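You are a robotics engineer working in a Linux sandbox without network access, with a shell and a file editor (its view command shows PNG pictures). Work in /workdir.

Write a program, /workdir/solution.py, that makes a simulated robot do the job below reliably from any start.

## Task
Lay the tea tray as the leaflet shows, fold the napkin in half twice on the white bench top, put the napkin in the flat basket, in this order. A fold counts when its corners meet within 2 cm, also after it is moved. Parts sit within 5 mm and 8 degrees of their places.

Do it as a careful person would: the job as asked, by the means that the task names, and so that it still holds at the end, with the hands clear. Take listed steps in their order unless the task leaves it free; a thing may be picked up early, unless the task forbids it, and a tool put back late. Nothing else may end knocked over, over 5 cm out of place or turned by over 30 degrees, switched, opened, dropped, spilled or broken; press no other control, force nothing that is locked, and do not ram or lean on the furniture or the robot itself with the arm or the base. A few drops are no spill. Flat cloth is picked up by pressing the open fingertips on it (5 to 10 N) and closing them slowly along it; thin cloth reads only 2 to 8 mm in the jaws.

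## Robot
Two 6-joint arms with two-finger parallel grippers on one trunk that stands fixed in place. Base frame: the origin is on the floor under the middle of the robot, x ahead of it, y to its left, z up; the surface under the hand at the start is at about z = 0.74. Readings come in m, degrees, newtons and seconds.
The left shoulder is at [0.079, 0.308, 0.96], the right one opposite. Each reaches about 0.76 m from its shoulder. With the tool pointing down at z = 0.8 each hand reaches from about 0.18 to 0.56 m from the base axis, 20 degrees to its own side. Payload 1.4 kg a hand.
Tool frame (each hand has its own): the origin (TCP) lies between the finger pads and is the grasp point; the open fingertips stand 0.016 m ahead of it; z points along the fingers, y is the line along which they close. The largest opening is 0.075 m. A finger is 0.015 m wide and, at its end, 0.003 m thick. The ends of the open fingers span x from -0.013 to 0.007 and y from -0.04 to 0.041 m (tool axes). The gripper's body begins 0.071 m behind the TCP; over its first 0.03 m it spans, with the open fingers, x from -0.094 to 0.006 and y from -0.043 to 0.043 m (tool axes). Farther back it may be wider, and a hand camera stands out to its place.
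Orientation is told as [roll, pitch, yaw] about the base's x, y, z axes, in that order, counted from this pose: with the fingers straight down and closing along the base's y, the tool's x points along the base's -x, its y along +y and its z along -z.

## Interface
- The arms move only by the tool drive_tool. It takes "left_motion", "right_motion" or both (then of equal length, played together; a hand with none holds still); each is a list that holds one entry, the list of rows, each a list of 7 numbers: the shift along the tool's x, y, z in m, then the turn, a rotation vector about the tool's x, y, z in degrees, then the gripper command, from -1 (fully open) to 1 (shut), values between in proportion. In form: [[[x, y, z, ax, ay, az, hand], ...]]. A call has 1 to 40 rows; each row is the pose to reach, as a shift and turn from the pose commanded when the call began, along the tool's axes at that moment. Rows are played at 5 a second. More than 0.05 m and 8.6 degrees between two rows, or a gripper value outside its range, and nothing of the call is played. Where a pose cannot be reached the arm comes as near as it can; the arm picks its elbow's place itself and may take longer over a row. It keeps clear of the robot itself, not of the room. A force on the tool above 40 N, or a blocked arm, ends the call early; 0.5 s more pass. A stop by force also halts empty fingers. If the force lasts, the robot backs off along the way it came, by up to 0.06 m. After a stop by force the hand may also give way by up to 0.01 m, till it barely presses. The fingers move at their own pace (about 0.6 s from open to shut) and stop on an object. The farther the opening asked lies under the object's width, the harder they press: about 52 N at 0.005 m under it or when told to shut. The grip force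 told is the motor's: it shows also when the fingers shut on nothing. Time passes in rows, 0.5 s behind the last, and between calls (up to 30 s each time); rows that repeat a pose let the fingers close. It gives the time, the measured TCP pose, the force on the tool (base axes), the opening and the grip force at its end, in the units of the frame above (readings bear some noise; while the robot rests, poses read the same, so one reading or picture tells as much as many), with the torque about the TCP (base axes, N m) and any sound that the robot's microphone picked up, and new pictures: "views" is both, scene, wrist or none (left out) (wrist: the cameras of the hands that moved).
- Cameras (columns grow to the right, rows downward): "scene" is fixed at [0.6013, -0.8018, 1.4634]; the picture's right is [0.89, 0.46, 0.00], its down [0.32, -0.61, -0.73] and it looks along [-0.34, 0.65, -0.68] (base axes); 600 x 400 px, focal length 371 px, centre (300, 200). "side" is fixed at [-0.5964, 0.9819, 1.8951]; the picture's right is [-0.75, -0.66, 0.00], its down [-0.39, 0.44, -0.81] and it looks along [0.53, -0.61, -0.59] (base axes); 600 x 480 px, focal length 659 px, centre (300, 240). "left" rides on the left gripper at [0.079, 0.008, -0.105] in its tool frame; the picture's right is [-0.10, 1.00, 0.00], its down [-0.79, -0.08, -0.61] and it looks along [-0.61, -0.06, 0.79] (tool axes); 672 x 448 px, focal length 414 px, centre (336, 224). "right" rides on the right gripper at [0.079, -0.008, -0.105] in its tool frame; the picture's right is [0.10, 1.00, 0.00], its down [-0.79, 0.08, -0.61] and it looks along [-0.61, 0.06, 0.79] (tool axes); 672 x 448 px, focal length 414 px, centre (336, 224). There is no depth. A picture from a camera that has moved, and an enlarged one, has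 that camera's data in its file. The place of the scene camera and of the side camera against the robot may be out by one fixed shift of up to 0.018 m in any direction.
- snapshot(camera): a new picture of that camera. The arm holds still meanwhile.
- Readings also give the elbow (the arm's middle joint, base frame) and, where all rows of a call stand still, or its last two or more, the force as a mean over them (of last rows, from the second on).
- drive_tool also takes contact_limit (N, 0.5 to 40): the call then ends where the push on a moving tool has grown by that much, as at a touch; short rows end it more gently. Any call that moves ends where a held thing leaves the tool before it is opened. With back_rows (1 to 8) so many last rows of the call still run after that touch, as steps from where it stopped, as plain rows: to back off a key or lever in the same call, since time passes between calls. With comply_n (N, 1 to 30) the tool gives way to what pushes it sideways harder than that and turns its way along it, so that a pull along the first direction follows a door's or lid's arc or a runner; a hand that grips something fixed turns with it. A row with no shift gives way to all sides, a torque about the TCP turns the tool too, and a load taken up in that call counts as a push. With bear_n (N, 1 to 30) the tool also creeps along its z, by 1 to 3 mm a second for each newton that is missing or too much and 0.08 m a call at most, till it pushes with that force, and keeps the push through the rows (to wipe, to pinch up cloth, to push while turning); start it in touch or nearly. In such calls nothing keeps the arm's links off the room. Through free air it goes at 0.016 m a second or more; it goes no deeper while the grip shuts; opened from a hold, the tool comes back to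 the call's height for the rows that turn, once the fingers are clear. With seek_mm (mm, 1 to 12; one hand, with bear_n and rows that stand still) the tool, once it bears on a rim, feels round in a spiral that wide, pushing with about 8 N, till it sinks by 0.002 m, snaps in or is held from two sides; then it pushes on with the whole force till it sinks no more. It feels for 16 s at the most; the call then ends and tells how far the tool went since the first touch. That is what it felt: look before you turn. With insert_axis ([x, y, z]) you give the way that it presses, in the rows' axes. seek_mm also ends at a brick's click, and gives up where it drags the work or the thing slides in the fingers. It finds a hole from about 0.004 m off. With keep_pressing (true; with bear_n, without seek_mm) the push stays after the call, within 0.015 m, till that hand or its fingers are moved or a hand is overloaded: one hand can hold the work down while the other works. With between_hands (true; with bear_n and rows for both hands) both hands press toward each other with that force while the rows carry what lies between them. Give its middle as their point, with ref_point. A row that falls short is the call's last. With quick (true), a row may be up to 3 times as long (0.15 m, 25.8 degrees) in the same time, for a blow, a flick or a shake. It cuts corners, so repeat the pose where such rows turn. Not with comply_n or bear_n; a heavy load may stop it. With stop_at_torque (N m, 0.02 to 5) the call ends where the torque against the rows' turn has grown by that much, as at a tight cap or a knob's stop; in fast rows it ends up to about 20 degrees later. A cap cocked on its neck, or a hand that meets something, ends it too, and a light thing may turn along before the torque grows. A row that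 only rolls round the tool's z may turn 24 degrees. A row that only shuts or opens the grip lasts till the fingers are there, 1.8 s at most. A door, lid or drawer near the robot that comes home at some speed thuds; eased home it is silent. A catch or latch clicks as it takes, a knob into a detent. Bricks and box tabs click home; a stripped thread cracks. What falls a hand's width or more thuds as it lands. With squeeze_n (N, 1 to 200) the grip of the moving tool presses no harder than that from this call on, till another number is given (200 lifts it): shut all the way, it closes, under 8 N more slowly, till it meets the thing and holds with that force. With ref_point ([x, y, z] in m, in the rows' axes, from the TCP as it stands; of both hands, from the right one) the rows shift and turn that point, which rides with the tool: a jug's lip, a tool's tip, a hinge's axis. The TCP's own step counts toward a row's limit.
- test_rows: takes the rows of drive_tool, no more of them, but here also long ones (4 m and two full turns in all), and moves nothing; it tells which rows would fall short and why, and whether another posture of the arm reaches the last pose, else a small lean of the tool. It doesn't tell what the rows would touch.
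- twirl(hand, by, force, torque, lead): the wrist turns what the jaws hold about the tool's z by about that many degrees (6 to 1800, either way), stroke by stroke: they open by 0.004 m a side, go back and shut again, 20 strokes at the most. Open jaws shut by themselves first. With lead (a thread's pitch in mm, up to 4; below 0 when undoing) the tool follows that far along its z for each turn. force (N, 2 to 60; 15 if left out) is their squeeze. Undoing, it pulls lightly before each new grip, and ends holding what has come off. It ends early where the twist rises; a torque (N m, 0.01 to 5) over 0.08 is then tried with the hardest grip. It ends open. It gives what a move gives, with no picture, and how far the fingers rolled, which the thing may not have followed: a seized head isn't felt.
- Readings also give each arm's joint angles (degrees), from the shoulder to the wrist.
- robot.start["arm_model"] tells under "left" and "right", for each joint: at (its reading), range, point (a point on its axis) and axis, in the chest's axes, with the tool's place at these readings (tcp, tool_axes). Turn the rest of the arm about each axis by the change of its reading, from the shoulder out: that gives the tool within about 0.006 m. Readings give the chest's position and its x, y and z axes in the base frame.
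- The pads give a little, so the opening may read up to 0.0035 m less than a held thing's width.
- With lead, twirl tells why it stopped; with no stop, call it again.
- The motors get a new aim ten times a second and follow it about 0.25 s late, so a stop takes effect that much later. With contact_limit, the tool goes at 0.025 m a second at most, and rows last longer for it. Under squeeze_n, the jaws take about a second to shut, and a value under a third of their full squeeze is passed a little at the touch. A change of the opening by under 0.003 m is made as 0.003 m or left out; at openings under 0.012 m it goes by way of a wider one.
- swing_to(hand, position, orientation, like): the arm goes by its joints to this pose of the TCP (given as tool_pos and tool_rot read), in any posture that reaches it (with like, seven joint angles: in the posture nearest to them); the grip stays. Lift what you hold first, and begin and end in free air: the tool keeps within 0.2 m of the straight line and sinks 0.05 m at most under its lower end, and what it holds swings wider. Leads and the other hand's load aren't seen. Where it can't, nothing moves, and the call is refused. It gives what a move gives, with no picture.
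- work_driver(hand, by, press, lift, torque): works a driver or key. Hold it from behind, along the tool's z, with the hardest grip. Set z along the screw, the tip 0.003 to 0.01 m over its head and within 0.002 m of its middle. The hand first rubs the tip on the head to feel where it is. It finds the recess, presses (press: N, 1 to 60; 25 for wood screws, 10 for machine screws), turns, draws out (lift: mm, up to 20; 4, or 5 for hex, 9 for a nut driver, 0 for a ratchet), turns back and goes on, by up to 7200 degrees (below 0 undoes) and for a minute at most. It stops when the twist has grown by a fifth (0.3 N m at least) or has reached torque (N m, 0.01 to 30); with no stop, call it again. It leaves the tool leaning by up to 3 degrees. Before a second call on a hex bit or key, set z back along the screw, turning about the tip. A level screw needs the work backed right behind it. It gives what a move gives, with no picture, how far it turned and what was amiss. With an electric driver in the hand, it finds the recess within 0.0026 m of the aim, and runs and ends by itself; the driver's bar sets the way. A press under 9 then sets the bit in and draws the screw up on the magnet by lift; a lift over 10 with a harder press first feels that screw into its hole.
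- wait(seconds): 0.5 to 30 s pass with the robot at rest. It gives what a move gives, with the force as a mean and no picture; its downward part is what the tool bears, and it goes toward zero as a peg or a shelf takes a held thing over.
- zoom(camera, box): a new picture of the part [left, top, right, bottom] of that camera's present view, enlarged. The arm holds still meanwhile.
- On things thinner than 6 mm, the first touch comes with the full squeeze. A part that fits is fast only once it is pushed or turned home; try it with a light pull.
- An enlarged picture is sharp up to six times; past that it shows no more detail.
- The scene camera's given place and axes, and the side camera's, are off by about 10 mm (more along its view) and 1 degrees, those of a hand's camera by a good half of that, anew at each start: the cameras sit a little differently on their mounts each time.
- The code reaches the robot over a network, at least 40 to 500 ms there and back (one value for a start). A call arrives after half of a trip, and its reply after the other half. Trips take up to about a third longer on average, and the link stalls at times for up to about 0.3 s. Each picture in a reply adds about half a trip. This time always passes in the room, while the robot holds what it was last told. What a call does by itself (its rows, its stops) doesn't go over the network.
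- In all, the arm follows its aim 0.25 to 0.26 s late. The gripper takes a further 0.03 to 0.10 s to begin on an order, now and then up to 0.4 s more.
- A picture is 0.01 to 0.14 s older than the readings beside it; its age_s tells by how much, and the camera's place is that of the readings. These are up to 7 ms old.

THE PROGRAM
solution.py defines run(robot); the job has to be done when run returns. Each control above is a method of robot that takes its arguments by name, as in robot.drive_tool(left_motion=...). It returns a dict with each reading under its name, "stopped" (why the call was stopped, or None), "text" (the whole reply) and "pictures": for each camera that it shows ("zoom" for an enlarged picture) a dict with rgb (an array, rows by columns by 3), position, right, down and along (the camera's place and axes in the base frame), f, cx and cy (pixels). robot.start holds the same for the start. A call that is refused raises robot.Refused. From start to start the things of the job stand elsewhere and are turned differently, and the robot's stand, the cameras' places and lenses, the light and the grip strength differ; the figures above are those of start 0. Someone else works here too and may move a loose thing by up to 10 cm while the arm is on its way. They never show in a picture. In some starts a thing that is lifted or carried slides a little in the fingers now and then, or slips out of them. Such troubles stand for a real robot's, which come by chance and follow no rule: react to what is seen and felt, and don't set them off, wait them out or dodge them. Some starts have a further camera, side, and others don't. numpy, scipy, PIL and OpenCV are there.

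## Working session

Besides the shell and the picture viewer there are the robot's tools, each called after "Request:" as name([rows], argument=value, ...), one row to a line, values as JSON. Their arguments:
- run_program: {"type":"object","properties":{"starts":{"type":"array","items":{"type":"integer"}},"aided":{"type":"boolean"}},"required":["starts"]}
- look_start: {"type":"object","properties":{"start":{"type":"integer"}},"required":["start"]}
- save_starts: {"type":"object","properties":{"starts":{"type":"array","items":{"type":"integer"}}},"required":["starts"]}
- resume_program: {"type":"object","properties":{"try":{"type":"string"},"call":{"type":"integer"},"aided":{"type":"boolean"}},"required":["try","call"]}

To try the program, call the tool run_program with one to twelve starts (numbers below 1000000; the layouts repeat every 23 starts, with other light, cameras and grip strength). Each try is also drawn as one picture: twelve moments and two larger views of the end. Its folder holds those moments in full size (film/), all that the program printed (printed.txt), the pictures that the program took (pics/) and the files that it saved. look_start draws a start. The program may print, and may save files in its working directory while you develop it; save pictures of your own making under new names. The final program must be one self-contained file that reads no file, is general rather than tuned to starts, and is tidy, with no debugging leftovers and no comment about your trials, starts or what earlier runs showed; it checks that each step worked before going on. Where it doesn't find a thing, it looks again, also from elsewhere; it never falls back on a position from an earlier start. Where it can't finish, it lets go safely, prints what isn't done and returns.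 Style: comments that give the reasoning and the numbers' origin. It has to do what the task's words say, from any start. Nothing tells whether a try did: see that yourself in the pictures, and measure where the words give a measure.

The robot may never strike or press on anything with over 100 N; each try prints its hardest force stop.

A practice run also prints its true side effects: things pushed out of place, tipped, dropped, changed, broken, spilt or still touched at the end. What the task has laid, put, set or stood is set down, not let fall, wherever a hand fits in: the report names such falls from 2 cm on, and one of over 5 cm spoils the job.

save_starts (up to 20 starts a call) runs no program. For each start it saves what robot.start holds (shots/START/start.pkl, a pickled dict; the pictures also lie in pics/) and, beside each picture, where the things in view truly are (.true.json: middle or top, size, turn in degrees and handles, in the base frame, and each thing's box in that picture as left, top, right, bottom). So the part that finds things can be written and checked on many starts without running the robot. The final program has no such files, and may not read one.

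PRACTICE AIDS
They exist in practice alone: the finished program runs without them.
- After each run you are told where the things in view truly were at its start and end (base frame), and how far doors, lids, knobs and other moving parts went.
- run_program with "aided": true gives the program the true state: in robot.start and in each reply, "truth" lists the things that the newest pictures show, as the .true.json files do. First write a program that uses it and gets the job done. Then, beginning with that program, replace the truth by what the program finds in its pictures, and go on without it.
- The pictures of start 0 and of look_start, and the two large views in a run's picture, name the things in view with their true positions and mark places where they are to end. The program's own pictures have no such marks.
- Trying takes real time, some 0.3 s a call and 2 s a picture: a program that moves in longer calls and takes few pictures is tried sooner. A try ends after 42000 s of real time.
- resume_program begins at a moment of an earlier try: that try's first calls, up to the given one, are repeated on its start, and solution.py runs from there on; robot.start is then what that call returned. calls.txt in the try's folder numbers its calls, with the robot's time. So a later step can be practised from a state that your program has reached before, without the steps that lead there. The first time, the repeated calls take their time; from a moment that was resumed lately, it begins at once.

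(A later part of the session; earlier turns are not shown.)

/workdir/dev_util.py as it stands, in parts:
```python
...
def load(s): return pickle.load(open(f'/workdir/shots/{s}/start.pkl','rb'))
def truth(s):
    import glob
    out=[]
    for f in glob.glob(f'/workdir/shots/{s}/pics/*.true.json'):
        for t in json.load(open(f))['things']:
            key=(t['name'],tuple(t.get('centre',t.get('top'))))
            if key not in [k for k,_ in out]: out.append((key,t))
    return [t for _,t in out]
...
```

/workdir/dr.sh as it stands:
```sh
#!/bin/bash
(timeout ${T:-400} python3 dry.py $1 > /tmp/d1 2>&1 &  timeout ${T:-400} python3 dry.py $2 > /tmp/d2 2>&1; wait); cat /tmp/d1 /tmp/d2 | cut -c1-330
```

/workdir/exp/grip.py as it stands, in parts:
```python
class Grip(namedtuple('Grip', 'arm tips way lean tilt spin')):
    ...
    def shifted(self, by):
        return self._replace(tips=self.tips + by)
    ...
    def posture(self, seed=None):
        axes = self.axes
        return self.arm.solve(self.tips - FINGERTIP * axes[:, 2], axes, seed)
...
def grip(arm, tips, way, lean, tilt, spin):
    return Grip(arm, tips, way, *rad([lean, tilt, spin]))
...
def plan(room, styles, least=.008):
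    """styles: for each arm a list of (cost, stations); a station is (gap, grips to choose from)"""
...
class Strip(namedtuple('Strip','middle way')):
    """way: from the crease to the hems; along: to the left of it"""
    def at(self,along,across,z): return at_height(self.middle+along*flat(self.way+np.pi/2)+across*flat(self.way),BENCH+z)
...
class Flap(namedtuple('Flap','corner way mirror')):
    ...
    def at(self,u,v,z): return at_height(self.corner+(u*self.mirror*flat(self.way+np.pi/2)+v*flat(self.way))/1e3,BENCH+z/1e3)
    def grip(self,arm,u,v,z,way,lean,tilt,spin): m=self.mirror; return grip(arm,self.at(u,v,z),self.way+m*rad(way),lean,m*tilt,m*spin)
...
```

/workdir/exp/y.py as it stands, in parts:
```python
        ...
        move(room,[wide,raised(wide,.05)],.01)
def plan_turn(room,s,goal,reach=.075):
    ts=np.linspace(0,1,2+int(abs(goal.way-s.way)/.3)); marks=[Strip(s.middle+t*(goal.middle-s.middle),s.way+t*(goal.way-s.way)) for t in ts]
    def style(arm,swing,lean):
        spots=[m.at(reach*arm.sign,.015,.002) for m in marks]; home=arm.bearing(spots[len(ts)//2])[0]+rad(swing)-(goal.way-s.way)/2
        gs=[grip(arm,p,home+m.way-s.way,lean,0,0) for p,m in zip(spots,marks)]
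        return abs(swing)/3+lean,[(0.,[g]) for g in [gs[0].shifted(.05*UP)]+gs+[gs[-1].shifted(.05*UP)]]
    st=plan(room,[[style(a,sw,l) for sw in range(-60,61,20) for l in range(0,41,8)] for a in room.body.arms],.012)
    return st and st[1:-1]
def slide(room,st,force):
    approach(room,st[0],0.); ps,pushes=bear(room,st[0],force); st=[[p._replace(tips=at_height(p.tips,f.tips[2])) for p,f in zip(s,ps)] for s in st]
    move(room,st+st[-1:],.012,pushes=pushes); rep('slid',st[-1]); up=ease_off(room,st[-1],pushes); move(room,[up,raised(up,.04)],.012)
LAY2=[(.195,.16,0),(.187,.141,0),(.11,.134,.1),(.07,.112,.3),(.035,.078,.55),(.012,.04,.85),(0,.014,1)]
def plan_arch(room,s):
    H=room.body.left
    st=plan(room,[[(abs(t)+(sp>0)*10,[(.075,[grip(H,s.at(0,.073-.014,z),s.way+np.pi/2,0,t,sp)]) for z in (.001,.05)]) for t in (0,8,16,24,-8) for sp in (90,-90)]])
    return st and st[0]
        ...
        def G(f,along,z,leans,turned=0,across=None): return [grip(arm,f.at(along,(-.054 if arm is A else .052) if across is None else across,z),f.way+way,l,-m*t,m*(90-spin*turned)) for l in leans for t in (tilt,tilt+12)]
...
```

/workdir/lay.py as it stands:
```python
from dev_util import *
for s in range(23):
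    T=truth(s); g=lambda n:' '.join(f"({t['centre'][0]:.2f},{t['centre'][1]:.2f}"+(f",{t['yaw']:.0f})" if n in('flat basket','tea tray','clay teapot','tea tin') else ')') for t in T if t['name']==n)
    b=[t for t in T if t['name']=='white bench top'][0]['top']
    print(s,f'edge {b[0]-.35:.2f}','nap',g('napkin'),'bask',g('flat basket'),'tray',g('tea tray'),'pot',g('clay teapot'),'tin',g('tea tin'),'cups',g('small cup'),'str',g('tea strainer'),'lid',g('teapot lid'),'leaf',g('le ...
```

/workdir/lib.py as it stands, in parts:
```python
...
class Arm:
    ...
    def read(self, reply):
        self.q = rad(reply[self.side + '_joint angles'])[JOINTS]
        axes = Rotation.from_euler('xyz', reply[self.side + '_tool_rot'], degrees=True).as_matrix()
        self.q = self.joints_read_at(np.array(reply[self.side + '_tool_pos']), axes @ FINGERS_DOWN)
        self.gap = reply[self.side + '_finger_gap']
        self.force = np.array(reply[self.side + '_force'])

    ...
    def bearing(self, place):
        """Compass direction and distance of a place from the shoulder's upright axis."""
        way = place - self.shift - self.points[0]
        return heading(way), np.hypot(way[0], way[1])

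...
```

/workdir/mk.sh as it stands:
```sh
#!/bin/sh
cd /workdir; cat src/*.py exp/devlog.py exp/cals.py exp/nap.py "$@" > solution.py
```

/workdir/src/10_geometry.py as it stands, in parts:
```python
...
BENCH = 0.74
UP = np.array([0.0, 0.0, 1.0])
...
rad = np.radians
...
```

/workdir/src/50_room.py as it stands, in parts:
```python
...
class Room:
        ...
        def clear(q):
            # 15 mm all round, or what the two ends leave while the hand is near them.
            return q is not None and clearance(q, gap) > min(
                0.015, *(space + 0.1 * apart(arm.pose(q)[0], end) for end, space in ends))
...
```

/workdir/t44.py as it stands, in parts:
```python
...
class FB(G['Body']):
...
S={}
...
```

```bash
cd /workdir && cat src/80_napkin.py; python3 lay.py; cat t60.py t45.py; head -40 t44.py
```

```text
# ---------------------------------------------------------------- the napkin

NAPKIN = Kind('napkin', None, [((0.14, 0.8), (-0.1, 0.035))], None)
NAPKIN_SIDE = 0.304
LAYER = 0.002
CLOTH_STEP = 0.002
CLOTH_GRID = grid_over([0.13, -0.62], [0.76, 0.42], CLOTH_STEP)


class Cloth:
    """The napkin's outline as seen from above, pieced together from pictures."""

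    def __init__(self, room, views, level=BENCH + LAYER):
        views = [view.without(room.parts) for view in views]
        red = sum(view.from_above(tint_of(view, NAPKIN), CLOTH_GRID, level) for view in views)
        shown = sum(view.from_above(view.clear, CLOTH_GRID, level) for view in views)
        # The tray's wood is reddish too.
        off_tray = (abs(room.tray.local(np.insert(CLOTH_GRID, 2, BENCH, axis=-1))[..., :2]) > TRAY_HALF + 0.008).any(axis=-1)
        self.seen, red = shown > 0.9, red * off_tray / np.maximum(shown, 0.9)
        # Closing by 14 mm takes out the white stripes.
        self.mask = cv2.morphologyEx((red > 0.5).astype(np.uint8), cv2.MORPH_CLOSE, np.ones((7, 7)))
        contour = max(cv2.findContours(self.mask, cv2.RETR_EXTERNAL, cv2.CHAIN_APPROX_NONE)[0], key=len, default=())
        if len(contour) < 60:
            raise Trouble('the napkin is not to be seen')
        columns, rows = contour[:, 0].T
        self.outline = np.insert(CLOTH_GRID[rows, columns], 2, BENCH, axis=1)
        self.sure = cv2.erode(self.seen.astype(np.uint8), np.ones((9, 9)))[rows, columns] > 0
        (x, y), _, degrees = cv2.minAreaRect(self.outline[:, :2].astype(np.float32))
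        self.middle, self.axes = np.array([x, y, BENCH]), about_z(rad((degrees + 45) % 90 - 45))
        self.size = np.ptp(self.outline @ self.axes, axis=0)[:2]

    def farthest(self, direction):
        return self.outline[(self.outline @ direction).argmax()]

    def hem(self, point, outward):
        """Where the line through a point leaves the outline in this direction."""
        near = self.outline[abs((self.outline - point) @ np.cross(UP, outward)) < 0.007]
        reach = (near - point) @ outward
        return point + np.median(reach[reach > reach.max() - 0.008]) * outward

    def middle_of_side(self, outward):
        """The point of a side that lies halfway between the two hems that meet it."""
        along = np.cross(UP, outward)
        ends = [self.hem(self.farthest(outward + way) - 0.018 * outward, way) for way in (along, -along)]
        return self.hem((ends[0] + ends[1]) / 2, outward)


def find_napkin(room, spot, level=BENCH + LAYER):
    """Look at the napkin, which lay about this spot, till all of its outline has been seen."""
    views = []
    for swing in (35, -20, 60, 0, -50, 30):
        arm = min(room.body.arms, key=lambda arm: arm.bearing(spot)[1])
        views += islice(looks_at(room, spot, [swing * -arm.sign], 0, 0.38), 1)
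        with suppress(Trouble):
            cloth = Cloth(room, views, level) if views else None
            if cloth and cloth.sure.mean() > 0.97:
                return cloth
            spot = cloth.outline[~cloth.sure].mean(axis=0) if cloth else spot
    raise Trouble('the napkin is not to be seen whole')


class Pinch(namedtuple('Pinch', 'arm tips yaw side tilt roll')):
    """A hand at the cloth's hem, known by the middle of its fingertips.

    The cloth lies to the left (side 1) or right (-1) of the hand's yaw; `roll` lowers the outer finger.
    """

    @property
    def inward(self):
        return flat(self.yaw + self.side * np.pi / 2)

    def shifted(self, by):
        return self._replace(tips=self.tips + by)

    def posture(self, seed=None):
        axes = turn(self.roll * np.cross(self.inward, UP)) @ hand_axes(self.yaw, self.tilt)
        return self.arm.solve(self.tips - FINGERTIP * axes[:, 2], axes, seed)


def pinch_at(arm, tips, inward, roll):
    side = min((1, -1), key=lambda side: abs(wrapped(heading(inward) - side * np.pi / 2 - arm.bearing(tips)[0])))
    return Pinch(arm, tips, heading(inward) - side * np.pi / 2, side, 0.0, roll)


def leaned(room, pinches, rolls=None, gap=0.0):
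    """These pinches with the leans, nearest to their own, at which they are in easy reach and keep clear."""
    choices = []
    for pinch in pinches:
        clearance, found = room.gauge(pinch.arm, alone=True), []
        for tilt, roll in product(rad(np.arange(0, 41, 8)), [pinch.roll] if rolls is None else rolls):
            option = pinch._replace(tilt=tilt, roll=roll)
            q = option.posture()
            if q is not None and q[2] > EASY_ELBOW and clearance(q, gap) > 0.003:
                cost = np.hypot(tilt - pinch.tilt, roll - pinch.roll) + 0.5 * np.hypot(tilt, roll - 0.15)
                found.append((cost + 4 * max(0, abs(q[5]) - 1.85), option, arm_balls(pinch.arm, q, gap)))
        choices.append(found)
    best, least = None, np.inf
    for pair in sorted(product(*choices), key=lambda pair: sum(choice[0] for choice in pair)):
        costs, options, balls = zip(*pair)
        if sum(costs) > least:
            break
        space = between(*balls) if len(balls) > 1 else 1.0
        if space > 0.012 and sum(costs) + 25 * max(0, 0.04 - space) < least:
            best, least = options, sum(costs) + 25 * max(0, 0.04 - space)
    if not best:
        raise Trouble('the hands do not reach the napkin there')
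    return best


def between(one, other):
    """The least distance between two sets of balls."""
    return (cdist(one[0], other[0]) - one[1][:, None] - other[1]).min()


def move_pinches(room, stages, step=0.015, gaps=None, count=None, **options):
    """Move the hands together through stages, each a pinch for every hand; the first is where they are."""
    tracks = {pinch.arm: [pinch.arm.goal] for pinch in stages[0]}
    for before, after in zip(stages, stages[1:]):
        rows = count or 1 + int(max(max(np.linalg.norm(b.tips - a.tips) / step,
                                        np.linalg.norm([b.yaw - a.yaw, b.tilt - a.tilt, b.roll - a.roll]) / rad(5))
                                    for a, b in zip(before, after)))
        for (a, b), t in product(zip(before, after), np.arange(1, rows + 1) / rows):
            pinch = Pinch(a.arm, *(x + t * (y - x) for x, y in zip(a[1:], b[1:])))
            tracks[a.arm].append(pinch.posture(tracks[a.arm][-1]))
            if tracks[a.arm][-1] is None:
                raise Trouble(f'the {a.arm.side} arm does not reach that far')
    return room.body.play({arm: track[1:] for arm, track in tracks.items()}, gaps, **options)


AIR_ROLLS = rad([-16, -6, 4, 14, 24])


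def drape(room, pinches, marks):
    """Stages that take the line between the fingertips through marks: (its middle, its turn from now)."""
    middle = np.mean([pinch.tips for pinch in pinches], axis=0)
    stages, last = [tuple(pinches)], (middle, 0.0)
    for mark in marks:
        count = 1 + int(max(np.linalg.norm(mark[0] - last[0]) / 0.1, abs(mark[1] - last[1]) / 0.5))
        for t in np.arange(1, count + 1) / count:
            place, angle = (x + t * (y - x) for x, y in zip(last, mark))
            stages.append(leaned(room, [now._replace(tips=place + about_z(angle) @ (first.tips - middle), yaw=first.yaw + angle)
                                        for first, now in zip(pinches, stages[-1])], AIR_ROLLS))
        last = mark
    return stages
0 edge 0.18 nap (0.38,-0.15) bask (0.28,-0.45,-91) tray (0.31,0.22,-93) pot (0.52,0.07,4) tin (0.43,0.40,87) cups (0.58,0.26) (0.44,-0.38) (0.61,-0.47) str (0.56,-0.35) lid (0.44,-0.49) leaf (0.74,-0.14)
1 edge 0.23 nap (0.43,-0.05) bask (0.34,-0.38,-94) tray (0.34,0.30,-93) pot (0.59,0.21,25) tin (0.51,0.38,99) cups (0.63,0.38) (0.63,-0.23) (0.55,-0.38) str (0.59,-0.47) lid (0.52,-0.26) leaf 
2 edge 0.23 nap (0.45,0.05) bask (0.35,-0.28,-99) tray (0.37,0.39,-87) pot (0.58,0.32,0) tin (0.76,0.35,-31) cups (0.65,0.53) (0.68,-0.34) (0.64,-0.24) str (0.55,-0.17) lid (0.55,-0.35) leaf 
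3 edge 0.18 nap (0.38,-0.05) bask (0.35,-0.37,13) tray (0.31,0.28,-87) pot (0.52,0.17,-8) tin (0.48,0.43,-46) cups (0.51,0.33) (0.60,-0.55) (0.59,-0.18) str (0.60,-0.00) lid (0.54,-0.46) leaf 
4 edge 0.18 nap (0.33,-0.09) bask (0.29,-0.39,-91) tray (0.31,0.24,-96) pot (0.56,0.14,1) tin (0.50,0.36,23) cups (0.71,0.19) (0.55,-0.42) (0.61,-0.18) str (0.61,-0.34) lid (0.45,-0.33) leaf 
5 edge 0.23 nap (0.43,-0.05) bask (0.35,-0.35,-102) tray (0.36,0.26,-90) pot (0.58,0.17,-7) tin (0.54,0.40,117) cups (0.67,0.32) (0.63,-0.22) (0.56,-0.44) str (0.52,-0.24) lid (0.67,-0.52) leaf 
6 edge 0.18 nap (0.36,0.10) bask (0.35,-0.20,-102) tray (0.32,0.47,88) pot (0.54,0.41,-46) tin (0.48,0.54,74) cups (0.60,0.26) (0.62,-0.14) (0.46,-0.38) str (0.55,-0.41) lid (0.59,0.01) leaf (0.76,0.16)
7 edge 0.18 nap (0.35,-0.15) bask (0.29,-0.42,-90) tray (0.28,0.22,-83) pot (0.58,0.09,3) tin (0.55,0.27,26) cups (0.46,0.21) (0.45,-0.65) (0.61,-0.32) str (0.56,-0.52) lid (0.54,-0.43) leaf 
8 edge 0.18 nap (0.38,-0.00) bask (0.30,-0.32,-93) tray (0.32,0.42,-77) pot (0.54,0.25,10) tin (0.62,0.45,-54) cups (0.30,0.23) (0.51,-0.21) (0.51,-0.43) str (0.60,-0.33) lid (0.50,-0.30) leaf 
9 edge 0.18 nap (0.38,-0.15) bask (0.31,-0.43,-92) tray (0.35,0.13,-180) pot (0.57,0.18,82) tin (0.48,0.33,-168) cups (0.58,0.00) (0.54,-0.55) (0.57,-0.63) str (0.59,-0.14) lid (0.60,-0.31) leaf 
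10 edge 0.18 nap (0.38,-0.00) bask (0.29,-0.31,-86) tray (0.30,0.35,-91) pot (0.53,0.23,-14) tin (0.71,0.34,104) cups (0.48,0.46) (0.55,-0.20) (0.66,-0.27) str (0.46,-0.19) lid (0.57,-0.46) leaf 
11 edge 0.18 nap (0.38,-0.00) bask (0.28,-0.29,-91) tray (0.37,0.49,86) pot (0.55,0.25,-9) tin (0.59,0.38,-148) cups (0.62,0.48) (0.70,-0.27) (0.55,-0.36) str (0.55,-0.45) lid (0.46,-0.28) leaf 
12 edge 0.18 nap (0.37,-0.11) bask (0.29,-0.39,-85) tray (0.36,0.24,-81) pot (0.57,0.17,180) tin (0.60,0.43,-125) cups (0.55,0.33) (0.58,-0.35) (0.66,-0.44) str (0.52,-0.47) lid (0.56,-0.26) leaf 
13 edge 0.18 nap (0.37,-0.01) bask (0.29,-0.30,-89) tray (0.28,0.33,-90) pot (0.50,0.22,4) tin (0.53,0.44,-97) cups (0.55,0.37) (0.69,-0.43) (0.52,-0.35) str (0.57,-0.15) lid (0.46,-0.49) leaf 
14 edge 0.18 nap (0.36,-0.05) bask (0.33,-0.33,-83) tray (0.33,0.25,-98) pot (0.53,0.19,-96) tin (0.61,0.33,-168) cups (0.39,0.49) (0.51,-0.36) (0.46,-0.53) str (0.67,-0.36) lid (0.58,-0.12) leaf 
15 edge 0.23 nap (0.48,0.04) bask (0.35,-0.22,-84) tray (0.35,0.37,-93) pot (0.55,0.28,-7) tin (0.65,0.47,126) cups (0.35,0.56) (0.55,-0.23) (0.61,-0.38) str (0.50,-0.41) lid (0.67,-0.18) leaf 
16 edge 0.18 nap (0.38,-0.05) bask (0.29,-0.36,-91) tray (0.30,0.24,-93) pot (0.50,0.23,-14) tin (0.49,0.48,78) cups (0.47,0.40) (0.51,-0.26) (0.58,-0.18) str (0.47,-0.39) lid (0.58,-0.35) leaf (0.77,-0.05)
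17 edge 0.23 nap (0.39,-0.15) bask (0.36,-0.46,-91) tray (0.34,0.16,-89) pot (0.54,0.09,-6) tin (0.57,0.23,167) cups (0.62,0.36) (0.56,-0.38) (0.58,-0.54) str (0.63,-0.14) lid (0.71,-0.37) leaf 
18 edge 0.23 nap (0.42,-0.16) bask (0.38,-0.43,-98) tray (0.35,0.15,-85) pot (0.59,0.19,-22) tin (0.36,0.34,1) cups (0.66,0.34) (0.58,-0.38) (0.68,-0.41) str (0.57,-0.48) lid (0.72,-0.57) leaf 
19 edge 0.23 nap (0.45,-0.06) bask (0.34,-0.34,-84) tray (0.36,0.28,-90) pot (0.56,0.19,3) tin (0.76,0.27,-118) cups (0.49,0.48) (0.54,-0.30) (0.53,-0.40) str (0.71,-0.32) lid (0.74,-0.41) leaf 
20 edge 0.18 nap (0.46,-0.14) bask (0.32,-0.44,-91) tray (0.32,0.15,-95) pot (0.53,0.16,176) tin (0.44,0.32,-13) cups (0.61,0.33) (0.58,-0.32) (0.48,-0.53) str (0.48,-0.41) lid (0.58,-0.59) leaf 
21 edge 0.23 nap (0.41,-0.05) bask (0.37,-0.32,-92) tray (0.37,0.24,-90) pot (0.57,0.18,1) tin (0.38,0.45,-75) cups (0.55,0.37) (0.63,-0.20) (0.59,-0.47) str (0.58,-0.32) lid (0.37,-0.52) leaf (0.75,0.06)
22 edge 0.18 nap (0.41,-0.11) bask (0.29,-0.40,-84) tray (0.31,0.20,-90) pot (0.56,0.14,9) tin (0.47,0.29,65) cups (0.67,0.26) (0.66,-0.37) (0.53,-0.43) str (0.58,-0.28) lid (0.64,-0.53) leaf 
exec(open('t44.py').read().split("S={}")[0])
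from collections import Counter
G['Body']=FB; G['trace']=lambda *a:None
n=sys.argv[1]
class R: start=dict(load(int(n)%23),truth=truth(int(n)%23)); Refused=Exception
G['os'].getcwd=lambda:'start'+n
robot,room,n=G['setup'](R); C=G['nap'](robot); napkin=G['Strip'](C.mean(0),heading((C[[3,2]]-C[[0,1]]).mean(0)))
for s in G['strips'](room,napkin)[:int(sys.argv[2]):3]:
    G['WHY'].clear(); t0=time.time(); r=G['second_fold'](room,G['flap_of'](s),int(sys.argv[3]),0,(110,)); print(s.middle[:2].round(3),round(np.degrees(s.way)),bool(r),Counter(G['WHY']).most_common(4),'%.1f'%(time.time()-t0))
import sys,os,time; from fake import *
exec(open('solution.py').read().replace("open('trace.txt','w',buffering=1)","None")); trace=lambda *a:None
def laid_room(n,cal='100'):
    st=load(n); T=truth(n)
    class B: pass
    B.arms=B.left,B.right=Arm(st,'left'),Arm(st,'right'); B.other=lambda a: B.arms[a is B.left]
    for a in B.arms:
        o,sh,m,r=map(np.array,CALS[cal][a.side]); a.offset,a.shift,a.mount,a.mount_axes=o,sh,m,turn(r)
    room=Room(B); room.unknown=0; room.leaflet=Leaflet([.72,0,BENCH],0.,1.); N={t['name']:t for t in T}
    room.tray,room.basket=(K(*N[k]['centre'][:2],rad(N[k]['yaw'])) for K,k in((Tray,'tea tray'),(Basket,'flat basket')))
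    for kind,xy in((TEAPOT,(-.045,.035)),(TIN,(.075,.05)),(CUP,(-.075,-.058)),(CUP,(0,-.058)),(CUP,(.075,-.058))):
        room.parts.append(Part(kind,at_height(room.tray.place+room.tray.axes@[*xy,0],TRAY_FLOOR),room.tray.axes))
    return room,np.array(N['napkin']['own_corners'])
if __name__=='__main__':
  for n in map(int,sys.argv[1].split(',')):
    room,C=laid_room(n); c=C.mean(0); print(n,c.round(2))
    for al in (40,50,60,75) if c[1]<.02 else (-40,-50,-60,-75):
      print(' al',al,' y',(c[1]+np.arange(.08,-.1,-.02)).round(2))
      for x in (.45,.425,.40):
        s=''
        for y in c[1]+np.arange(.08,-.1,-.02):
            m,a=np.array([x,y,BENCH]),rad(al)
            if free_room(room,m,a,np.array([.08,.152]),min(.235,c[0]-.16))<.005: s+='    #  '; continue
            s+='   '+'.2'[all(plan(room,[end_mark(m,a,i)],.056,.045,112) for i in(.015,.04))]+''.join('.+-'[d*bool(plan(room,[lay_marks(m,a,d)[i] for i in(-1,0)]+[(at_height(c,BENCH+.001),0.,(0,))],.122,0.))] for d in(1,-1))+' '
        print('  ',x,s)
# dry run of the napkin experiment with a kinematic stand-in
import sys,os,time; from fake import *
src=open('solution.py').read().replace("open('trace.txt','w',buffering=1)","None")
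G={}; exec(src,G); verbose=len(sys.argv)>2
class FB(G['Body']):
    def __init__(s,r): s.left,s.right=s.arms=G['Arm'](r.start,'left'),G['Arm'](r.start,'right'); s.n=0; s.worst=1
    def play(s,tracks,gaps=None,pushes=None,**o):
        n=len(next(iter(tracks.values()))); s.n+=n+3
        for a,t in tracks.items():
            rows=np.array(a.rows(t,np.broadcast_to((gaps or {}).get(a,a.jaws),n),np.broadcast_to((pushes or {}).get(a,0.),n))[0]); prev=np.zeros(7)
            for r in rows:
                if np.linalg.norm(r[:3]-prev[:3])>.05 or np.linalg.norm(turn_of(turn(rad(r[3:6]))@turn(rad(prev[3:6])).T))>rad(8.6): import traceback; print('BIGROW',[f.name+":"+str(f.lineno) for f in traceback.extract_stack()[1:-1]]); break
                prev=r
        for i in range(n):
            for a,t in tracks.items(): a.q=a.goal=np.array(t[i])
            (c,r),(c2,r2)=(G['arm_balls'](a,a.q,.02) for a in s.arms); v=(cdist(c,c2)-r[:,None]-r2).min(); s.worst=min(s.worst,v)
            if v<0 and i==n-1: import traceback; print("CLASH",round(v,3),[f.name+":"+str(f.lineno) for f in traceback.extract_stack()[1:-1]])
        for a in tracks:
            a.force=np.array([0,0,np.ravel((pushes or {}).get(a,0.))[-1]])
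            if gaps and a in gaps: a.jaws=np.ravel(gaps[a])[-1]; a.gap=max(a.jaws,.003)
        return True
    def look(s,arm): return arm.pose()
    def renew_aim(s,arm): pass
    def settle(s,*a,**k): pass
    def take(s,r): return r
S={}
def trace(*a):
    if a[0]=='FIRST': S['first']=a[1],rad(a[2]),a[3]
    if a[0]=='SECOND': S['H']=a[1]; S['sign']=1 if a[4]=='left' else -1; S['H']=a[1]+[.135,0,0]
    if verbose or a[0] in('FIRST','SECOND','THIRD','skip','GAVE UP') or 'Traceback' in str(a[0]): print(*a,end=' | ')
G['Body']=FB; G['trace']=trace; G['shot']=lambda *a:None; G['save_room']=lambda r,room: print(' rows',room.body.n,'arms apart',round(room.body.worst,3))
nap0=G['nap']
def fake_nap(robot,label=''):
    C=nap0(robot,'').copy()
    if os.environ.get('STRIP') and S.setdefault('n',[0]).append(0) is None and len(S['n'])>2: return np.array([.451,C[:,1].mean(),BENCH])+np.outer([1,-1,-1,1],[0,.152,0])
    if 'H' in S: C=np.tile(S['H']+[0,.075*S['sign'],0],(4,1))
    elif 'first' in S: m,ang,d=S['first']; C=m-.074*d*flat(ang)+np.outer([1,-1,-1,1],flat(ang+np.pi/2))*.152
    return C
G['nap']=fake_nap
for n in (sys.argv[1].split(',')):
```

```bash
cd /workdir && python3 - <<'E'
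s=open('exp/y.py').read()
a=s.index('def plan_turn'); b=s.index('def slide')
s=s[:a]+'''def plan_turn(room,s,goal):
    ts=np.linspace(0,1,2+int(abs(goal.way-s.way)/.4)); marks=[Strip(s.middle+t*(goal.middle-s.middle),s.way+t*(goal.way-s.way)) for t in ts]
    def style(arm,swing,lean,reach):
        gs=[grip(arm,p,arm.bearing(p)[0]+rad(swing),lean,0,0) for m in marks for p in [m.at(reach*arm.sign,.015,.002)]]
        return abs(swing)/6+lean,[(0.,[g]) for g in [gs[0].shifted(.05*UP)]+gs+[gs[-1].shifted(.05*UP)]]
    for reach in (.075,):
        st=plan(room,[[style(a,sw,l,reach) for sw in (0,30,-30,60,-60,90,-90) for l in (0,10,20,30)] for a in room.body.arms],.012)
        if st: return st[1:-1]
'''+s[b:]
open('exp/y.py','w').write(s)
E
./mk.sh exp/fold.py exp/grip.py exp/tools.py exp/y.py
cat > t61.py <<'E'
exec(open('t44.py').read().split("S={}")[0])
from collections import Counter
G['Body']=FB; G['trace']=lambda *a:None
for n in sys.argv[1].split(','):
  class R: start=dict(load(int(n)%23),truth=truth(int(n)%23)); Refused=Exception
  G['os'].getcwd=lambda:'start'+n
  robot,room,n=G['setup'](R); C=G['nap'](robot); S=G['Strip']; print(n,C.mean(0).round(2))
  for x in (.40,.38):
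    for y in np.round(C[:,1].mean()+np.array([.05,0,-.05]),2):
      s=S(np.array([.41,y,BENCH]),0.); goal=S(np.array([x,y,BENCH]),np.pi/2); end=S(np.array([.31,y,BENCH]),np.pi/2); out=[]
      for f in (lambda:G['plan_turn'](room,s,goal),lambda:G['plan_arch'](room,goal),lambda:G['second_fold'](room,goal,end,90),lambda:G['second_fold'](room,goal,end,60)):
        G['WHY'].clear(); t0=time.time(); r=f(); out.append('ok' if r else str(Counter(G['WHY']).most_common(2)).replace(' ',''))
      print('  ',x,y,out)
E
(timeout 200 python3 t61.py 100,102 > /tmp/a & timeout 200 python3 t61.py 11,104 > /tmp/b; wait); cat /tmp/a /tmp/b
```

```text
100 [0.38 0.   0.74]
   0.4 0.05 ["[(('r',4),11),(('r',3),5)]", 'ok', 'ok', 'ok']
   0.4 0.0 ["[(('r',4),5),(('r',6),2)]", 'ok', 'ok', 'ok']
   0.4 -0.05 ["[(('r',5),3),(('both',0),1)]", 'ok', 'ok', 'ok']
   0.38 0.05 ["[(('r',5),9),(('r',3),3)]", 'ok', 'ok', 'ok']
   0.38 0.0 ["[(('r',4),3),(('r',5),2)]", 'ok', 'ok', 'ok']
   0.38 -0.05 ["[(('both',0),1)]", 'ok', 'ok', 'ok']
102 [0.38 0.   0.74]
   0.4 0.05 ["[(('r',4),11),(('r',3),4)]", 'ok', "[(('l',0),4)]", "[(('l',0),4)]"]
   0.4 0.0 ["[(('r',6),8),(('r',4),4)]", 'ok', 'ok', 'ok']
   0.4 -0.05 ["[(('r',5),2),(('r',6),2)]", 'ok', 'ok', 'ok']
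   0.38 0.05 ["[(('r',4),6),(('r',3),4)]", 'ok', 'ok', 'ok']
   0.38 0.0 ["[(('r',4),3),(('r',5),2)]", 'ok', 'ok', 'ok']
   0.38 -0.05 ["[(('r',6),1),(('both',0),1)]", 'ok', 'ok', 'ok']
11 [0.38 0.   0.74]
   0.4 0.05 ["[(('r',4),11),(('r',3),5)]", 'ok', 'ok', 'ok']
   0.4 0.0 ["[(('r',4),3),(('r',5),2)]", 'ok', 'ok', 'ok']
   0.4 -0.05 ["[(('r',6),2),(('r',5),1)]", 'ok', 'ok', 'ok']
   0.38 0.05 ["[(('r',5),9),(('r',3),3)]", 'ok', 'ok', 'ok']
   0.38 0.0 ["[(('r',5),2),(('r',6),2)]", 'ok', 'ok', 'ok']
   0.38 -0.05 ["[(('both',0),1)]", 'ok', 'ok', 'ok']
104 [ 0.36 -0.11  0.74]
   0.4 -0.06 ["[(('r',6),1),(('both',0),1)]", 'ok', 'ok', 'ok']
   0.4 -0.11 ["[(('l',0),5),(('both',0),1)]", 'ok', 'ok', 'ok']
   0.4 -0.16 ['ok', 'ok', 'ok', 'ok']
   0.38 -0.06 ["[(('both',0),1)]", 'ok', 'ok', 'ok']
   0.38 -0.11 ["[(('l',0),5),(('both',0),1)]", 'ok', 'ok', 'ok']
   0.38 -0.16 ['ok', 'ok', 'ok', 'ok']
```

```bash
cd /workdir && cat > t62.py <<'E'
exec(open('t44.py').read().split("S={}")[0])
from itertools import product
G['Body']=FB; G['trace']=lambda *a:None
n=sys.argv[1]
class R: start=dict(load(int(n)%23),truth=truth(int(n)%23)); Refused=Exception
G['os'].getcwd=lambda:'start'+n
robot,room,n=G['setup'](R); S=G['Strip']; room.parts=[]; grip=G['grip']
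for y in map(float,sys.argv[2].split(',')):
 for x,reach in ((.39,.075),(.39,.10)):
  s=S(np.array([.41,y,BENCH]),0.); goal=S(np.array([x,y,BENCH]),np.pi/2)
  marks=[S(s.middle+t*(goal.middle-s.middle),s.way+t*(goal.way-s.way)) for t in (0,.33,.66,1)]
  W=[]
  for arm in room.body.arms:
    gauge=room.gauge(arm,alone=True); w=[]
    for sw,l,spin in product((0,30,-30,60,-60),(0,12,24,36),(0,60,-60,90,-90)):
      if l==0 and sw: continue
      tr=[]
      for m in marks[::-1]:
        p=m.at(reach*arm.sign,.015,.002); g=grip(arm,p,arm.bearing(p)[0]+rad(sw),l,0,spin); q=g.posture()
        if q is None or q[2]<rad(36) or abs(q[5])>rad(112) or gauge(q,0)<.003: break
        tr.append(G['arm_balls'](arm,q,0))
      else: w.append(((sw,l,spin),tr))
    W.append(w)
  out=sorted(((min(G['between'](a,b) for a,b in zip(l[1],r[1])),l[0],r[0]) for l,r in product(*W)),reverse=True)
  print(y,x,reach,len(W[0]),len(W[1]),[(round(o[0]*1e3),*o[1:]) for o in out[:3]],'| low lean',[(round(o[0]*1e3),*o[1:]) for o in sorted([o for o in out if o[0]>.012],key=lambda o:o[1][1]+o[2][1])[:3]])
E
(timeout 300 python3 t62.py 100 0.08,0,-0.05 > /tmp/a & timeout 300 python3 t62.py 104 -0.1,-0.16 > /tmp/b; wait); cat /tmp/a /tmp/b | tr -d ' '
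```

```text
0.080.390.0756232[(108,(0,36,-90),(30,36,60)),(100,(-30,36,60),(30,36,60)),(99,(0,36,-60),(30,36,60))]|lowlean[(25,(0,0,-90),(30,24,60)),(22,(0,0,90),(30,24,60)),(57,(0,12,-90),(30,24,60))]
0.080.390.15522[(133,(0,36,90),(30,36,60)),(133,(0,36,-90),(30,36,60)),(132,(-30,36,60),(30,36,60))]|lowlean[(30,(0,0,90),(0,24,0)),(30,(0,0,90),(30,24,90)),(29,(0,0,90),(0,24,60))]
0.00.390.0756257[(131,(30,36,-60),(60,36,60)),(130,(-30,36,60),(60,36,60)),(127,(0,36,-90),(60,36,60))]|lowlean[(45,(0,12,90),(60,12,90)),(36,(-30,12,60),(60,12,90)),(33,(0,0,90),(60,24,90))]
0.00.390.15651[(161,(0,36,-90),(60,36,60)),(157,(0,36,90),(60,36,90)),(157,(0,36,90),(60,36,60))]|lowlean[(42,(0,0,90),(30,12,60)),(26,(0,0,60),(30,12,60)),(25,(0,0,-90),(0,12,0))]
-0.050.390.0756162[(125,(-30,36,60),(60,36,60)),(125,(30,36,-60),(60,36,60)),(122,(0,36,90),(60,36,60))]|lowlean[(14,(0,12,-90),(0,0,0)),(14,(0,0,-90),(60,12,60)),(13,(30,12,-60),(0,0,0))]
-0.050.390.15761[(157,(0,36,90),(60,36,60)),(152,(0,36,-90),(60,36,60)),(148,(0,36,90),(60,36,90))]|lowlean[(46,(0,0,90),(60,12,90)),(40,(0,0,90),(30,12,60)),(40,(0,12,-90),(0,0,90))]
-0.10.390.0756162[(127,(0,36,90),(60,36,60)),(120,(-30,36,60),(60,36,60)),(119,(30,36,-60),(60,36,60))]|lowlean[(24,(30,12,-60),(0,0,0)),(20,(0,12,-90),(0,0,0)),(17,(0,0,90),(60,12,90))]
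-0.10.390.15762[(144,(-30,36,60),(60,36,60)),(144,(0,36,-90),(60,36,60)),(142,(0,36,90),(60,36,60))]|lowlean[(16,(0,0,-90),(0,0,90)),(16,(0,0,-90),(0,0,0)),(13,(0,0,90),(0,0,0))]
-0.160.390.0754262[(119,(0,36,90),(60,36,60)),(113,(-30,36,60),(60,36,60)),(113,(0,36,90),(60,24,60))]|lowlean[(23,(-30,12,60),(0,0,0)),(22,(0,12,90),(0,0,0)),(20,(30,12,-60),(0,0,0))]
-0.160.390.15262[(134,(0,36,-90),(60,36,60)),(134,(-30,36,60),(60,36,60)),(125,(0,36,-90),(60,24,60))]|lowlean[(24,(0,0,-90),(0,0,90)),(14,(0,0,90),(0,0,60)),(13,(0,0,-90),(0,0,0))]
```

```bash
cd /workdir && python3 - <<'E'
s=open('exp/y.py').read()
a=s.index('def plan_turn'); b=s.index('def slide')
s=s[:a]+'''def plan_turn(room,s,goal):
    ts=np.linspace(0,1,2+int(abs(goal.way-s.way)/.4)); marks=[Strip(s.middle+t*(goal.middle-s.middle),s.way+t*(goal.way-s.way)) for t in ts]
    def style(arm,swing,lean,spin,reach=.08):
        gs=[grip(arm,p,arm.bearing(p)[0]+rad(swing),lean,0,spin) for m in marks for p in [m.at(reach*arm.sign,.015,.002)]]
        return lean,[(0.,[g]) for g in [gs[0].shifted(.05*UP)]+gs+[gs[-1].shifted(.05*UP)]]
    L,R=room.body.arms
    st=plan(room,[[style(L,0,l,sp) for l in (0,12,24) for sp in (90,-90)],[style(R,sw,l,sp) for sw,sp in ((30,60),(60,90)) for l in (12,24,34)]],.012)
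    return st and st[1:-1]
'''+s[b:]
open('exp/y.py','w').write(s)
E
./mk.sh exp/fold.py exp/grip.py exp/tools.py exp/y.py; T=400 ./dr.sh 100,101,102,103,104,108 11,111,19,2,8,21
```

```text
100 FIRST [ 0.41 -0.01  0.74] 0.0 mode 0 90 0.08 0.04 [ 0.4  -0.02  0.74] | SECOND 0 0 [  0   0 -90] B [ 55   0 -90] [38  0  0] A [20  0 90] [38  0  0] |  rows 750 apart 0.031 6s
101 FIRST [ 0.39 -0.16  0.74] 0.0 mode 1 60 0.08 0.04 [ 0.38 -0.15  0.74] | SECOND 0 0 [  0   8 -90] B [ 55   0 -90] [ 45   0 -30] A [20  0 90] [45  0 30] |  rows 745 apart 0.017 6s
102 FIRST [0.41 0.01 0.74] 0.0 mode 2 90 0.08 0.04 [0.4  0.   0.74] | SECOND 0 0 [  0   0 -90] B [ 48  12 -90] [45 12  0] A [20  0 90] [45  0  0] |  rows 763 apart 0.025 6s
103 FIRST [0.41 0.   0.74] 0.0 mode 0 60 0.08 0.04 [ 0.4  -0.01  0.74] | SECOND 0 0 [  0   0 -90] B [ 55   0 -90] [ 45   0 -30] A [20  0 90] [45  0 30] |  rows 742 apart 0.028 6s
104 FIRST [ 0.41 -0.08  0.74] 0.0 mode 1 90 0.07 0.04 [ 0.4  -0.07  0.74] | SECOND 0 0 [  0   0 -90] B [ 55   0 -90] [45  0  0] A [20  0 90] [45  0  0] |  rows 764 apart 0.021 6s
108 FIRST [ 0.41 -0.06  0.74] 0.0 mode 2 60 0.07 0.04 [ 0.4  -0.05  0.74] | SECOND 0 0 [  0   0 -90] B [ 55   0 -90] [ 45   0 -30] A [20  0 90] [45  0 30] |  rows 757 apart 0.014 6s
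11 FIRST [0.41 0.   0.74] 0.0 mode 0 90 0.07 0.04 [ 0.4  -0.01  0.74] | SECOND 0 0 [  0   0 -90] B [ 55   0 -90] [45  0  0] A [20  0 90] [38  0  0] |  rows 753 apart 0.03 6s
111 FIRST [ 0.41 -0.03  0.74] 0.0 mode 1 60 0.07 0.04 [ 0.4  -0.02  0.74] | SECOND 0 0 [  0   0 -90] B [ 55   0 -90] [ 45   0 -30] A [20  0 90] [45  0 30] |  rows 746 apart 0.023 7s
19 FIRST [ 0.41 -0.03  0.74] 0.0 mode 2 90 0.08 0.05 [ 0.4  -0.02  0.74] | SECOND 0 0 [  0   0 -90] B [ 55   0 -90] [45  0  0] A [20  0 90] [45  0  0] |  rows 761 apart 0.02 7s
2 FIRST [0.41 0.01 0.74] 0.0 mode 0 60 0.08 0.05 [0.4  0.   0.74] | SECOND 0 0 [  0   0 -90] B [ 55   0 -90] [ 45   0 -30] A [20  0 90] [45  0 30] |  rows 734 apart 0.019 8s
8 FIRST [ 0.41 -0.01  0.74] 0.0 mode 1 90 0.08 0.05 [ 0.4  -0.02  0.74] | SECOND 0 0 [  0   0 -90] B [ 55   0 -90] [45  0  0] A [20  0 90] [45  0  0] |  rows 752 apart 0.024 6s
21 GAVE UP no plan [('l', 0), ('l', 0), ('r', 5), ('r', 5), ('l', 0), ('l', 0), ('l', 0), ('l', 0), ('l', 0)] ['run2222', 'run2321'] |  rows 0 apart 1 0s
```

```bash
cd /workdir && sed -i "s/ 2 8 21'/ 2 8 109'/" exp/y.py && ./mk.sh exp/fold.py exp/grip.py exp/tools.py exp/y.py && T=100 ./dr.sh 109 106
```

```text
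109 FIRST [ 0.41 -0.16  0.74] 0.0 mode 2 60 0.08 0.05 [ 0.4  -0.15  0.74] | SECOND 0 0 [  0   8 -90] B [ 48   0 -90] [ 45   0 -30] A [20  0 90] [45  0 30] |  rows 749 apart 0.027 5s
106 Traceback (most recent call last):
  File "<string>", line 2222, in run
  File "<string>", line 2308, in run
ValueError: '106' is not in list
 | CRASH
 rows 0 apart 1 0s
```

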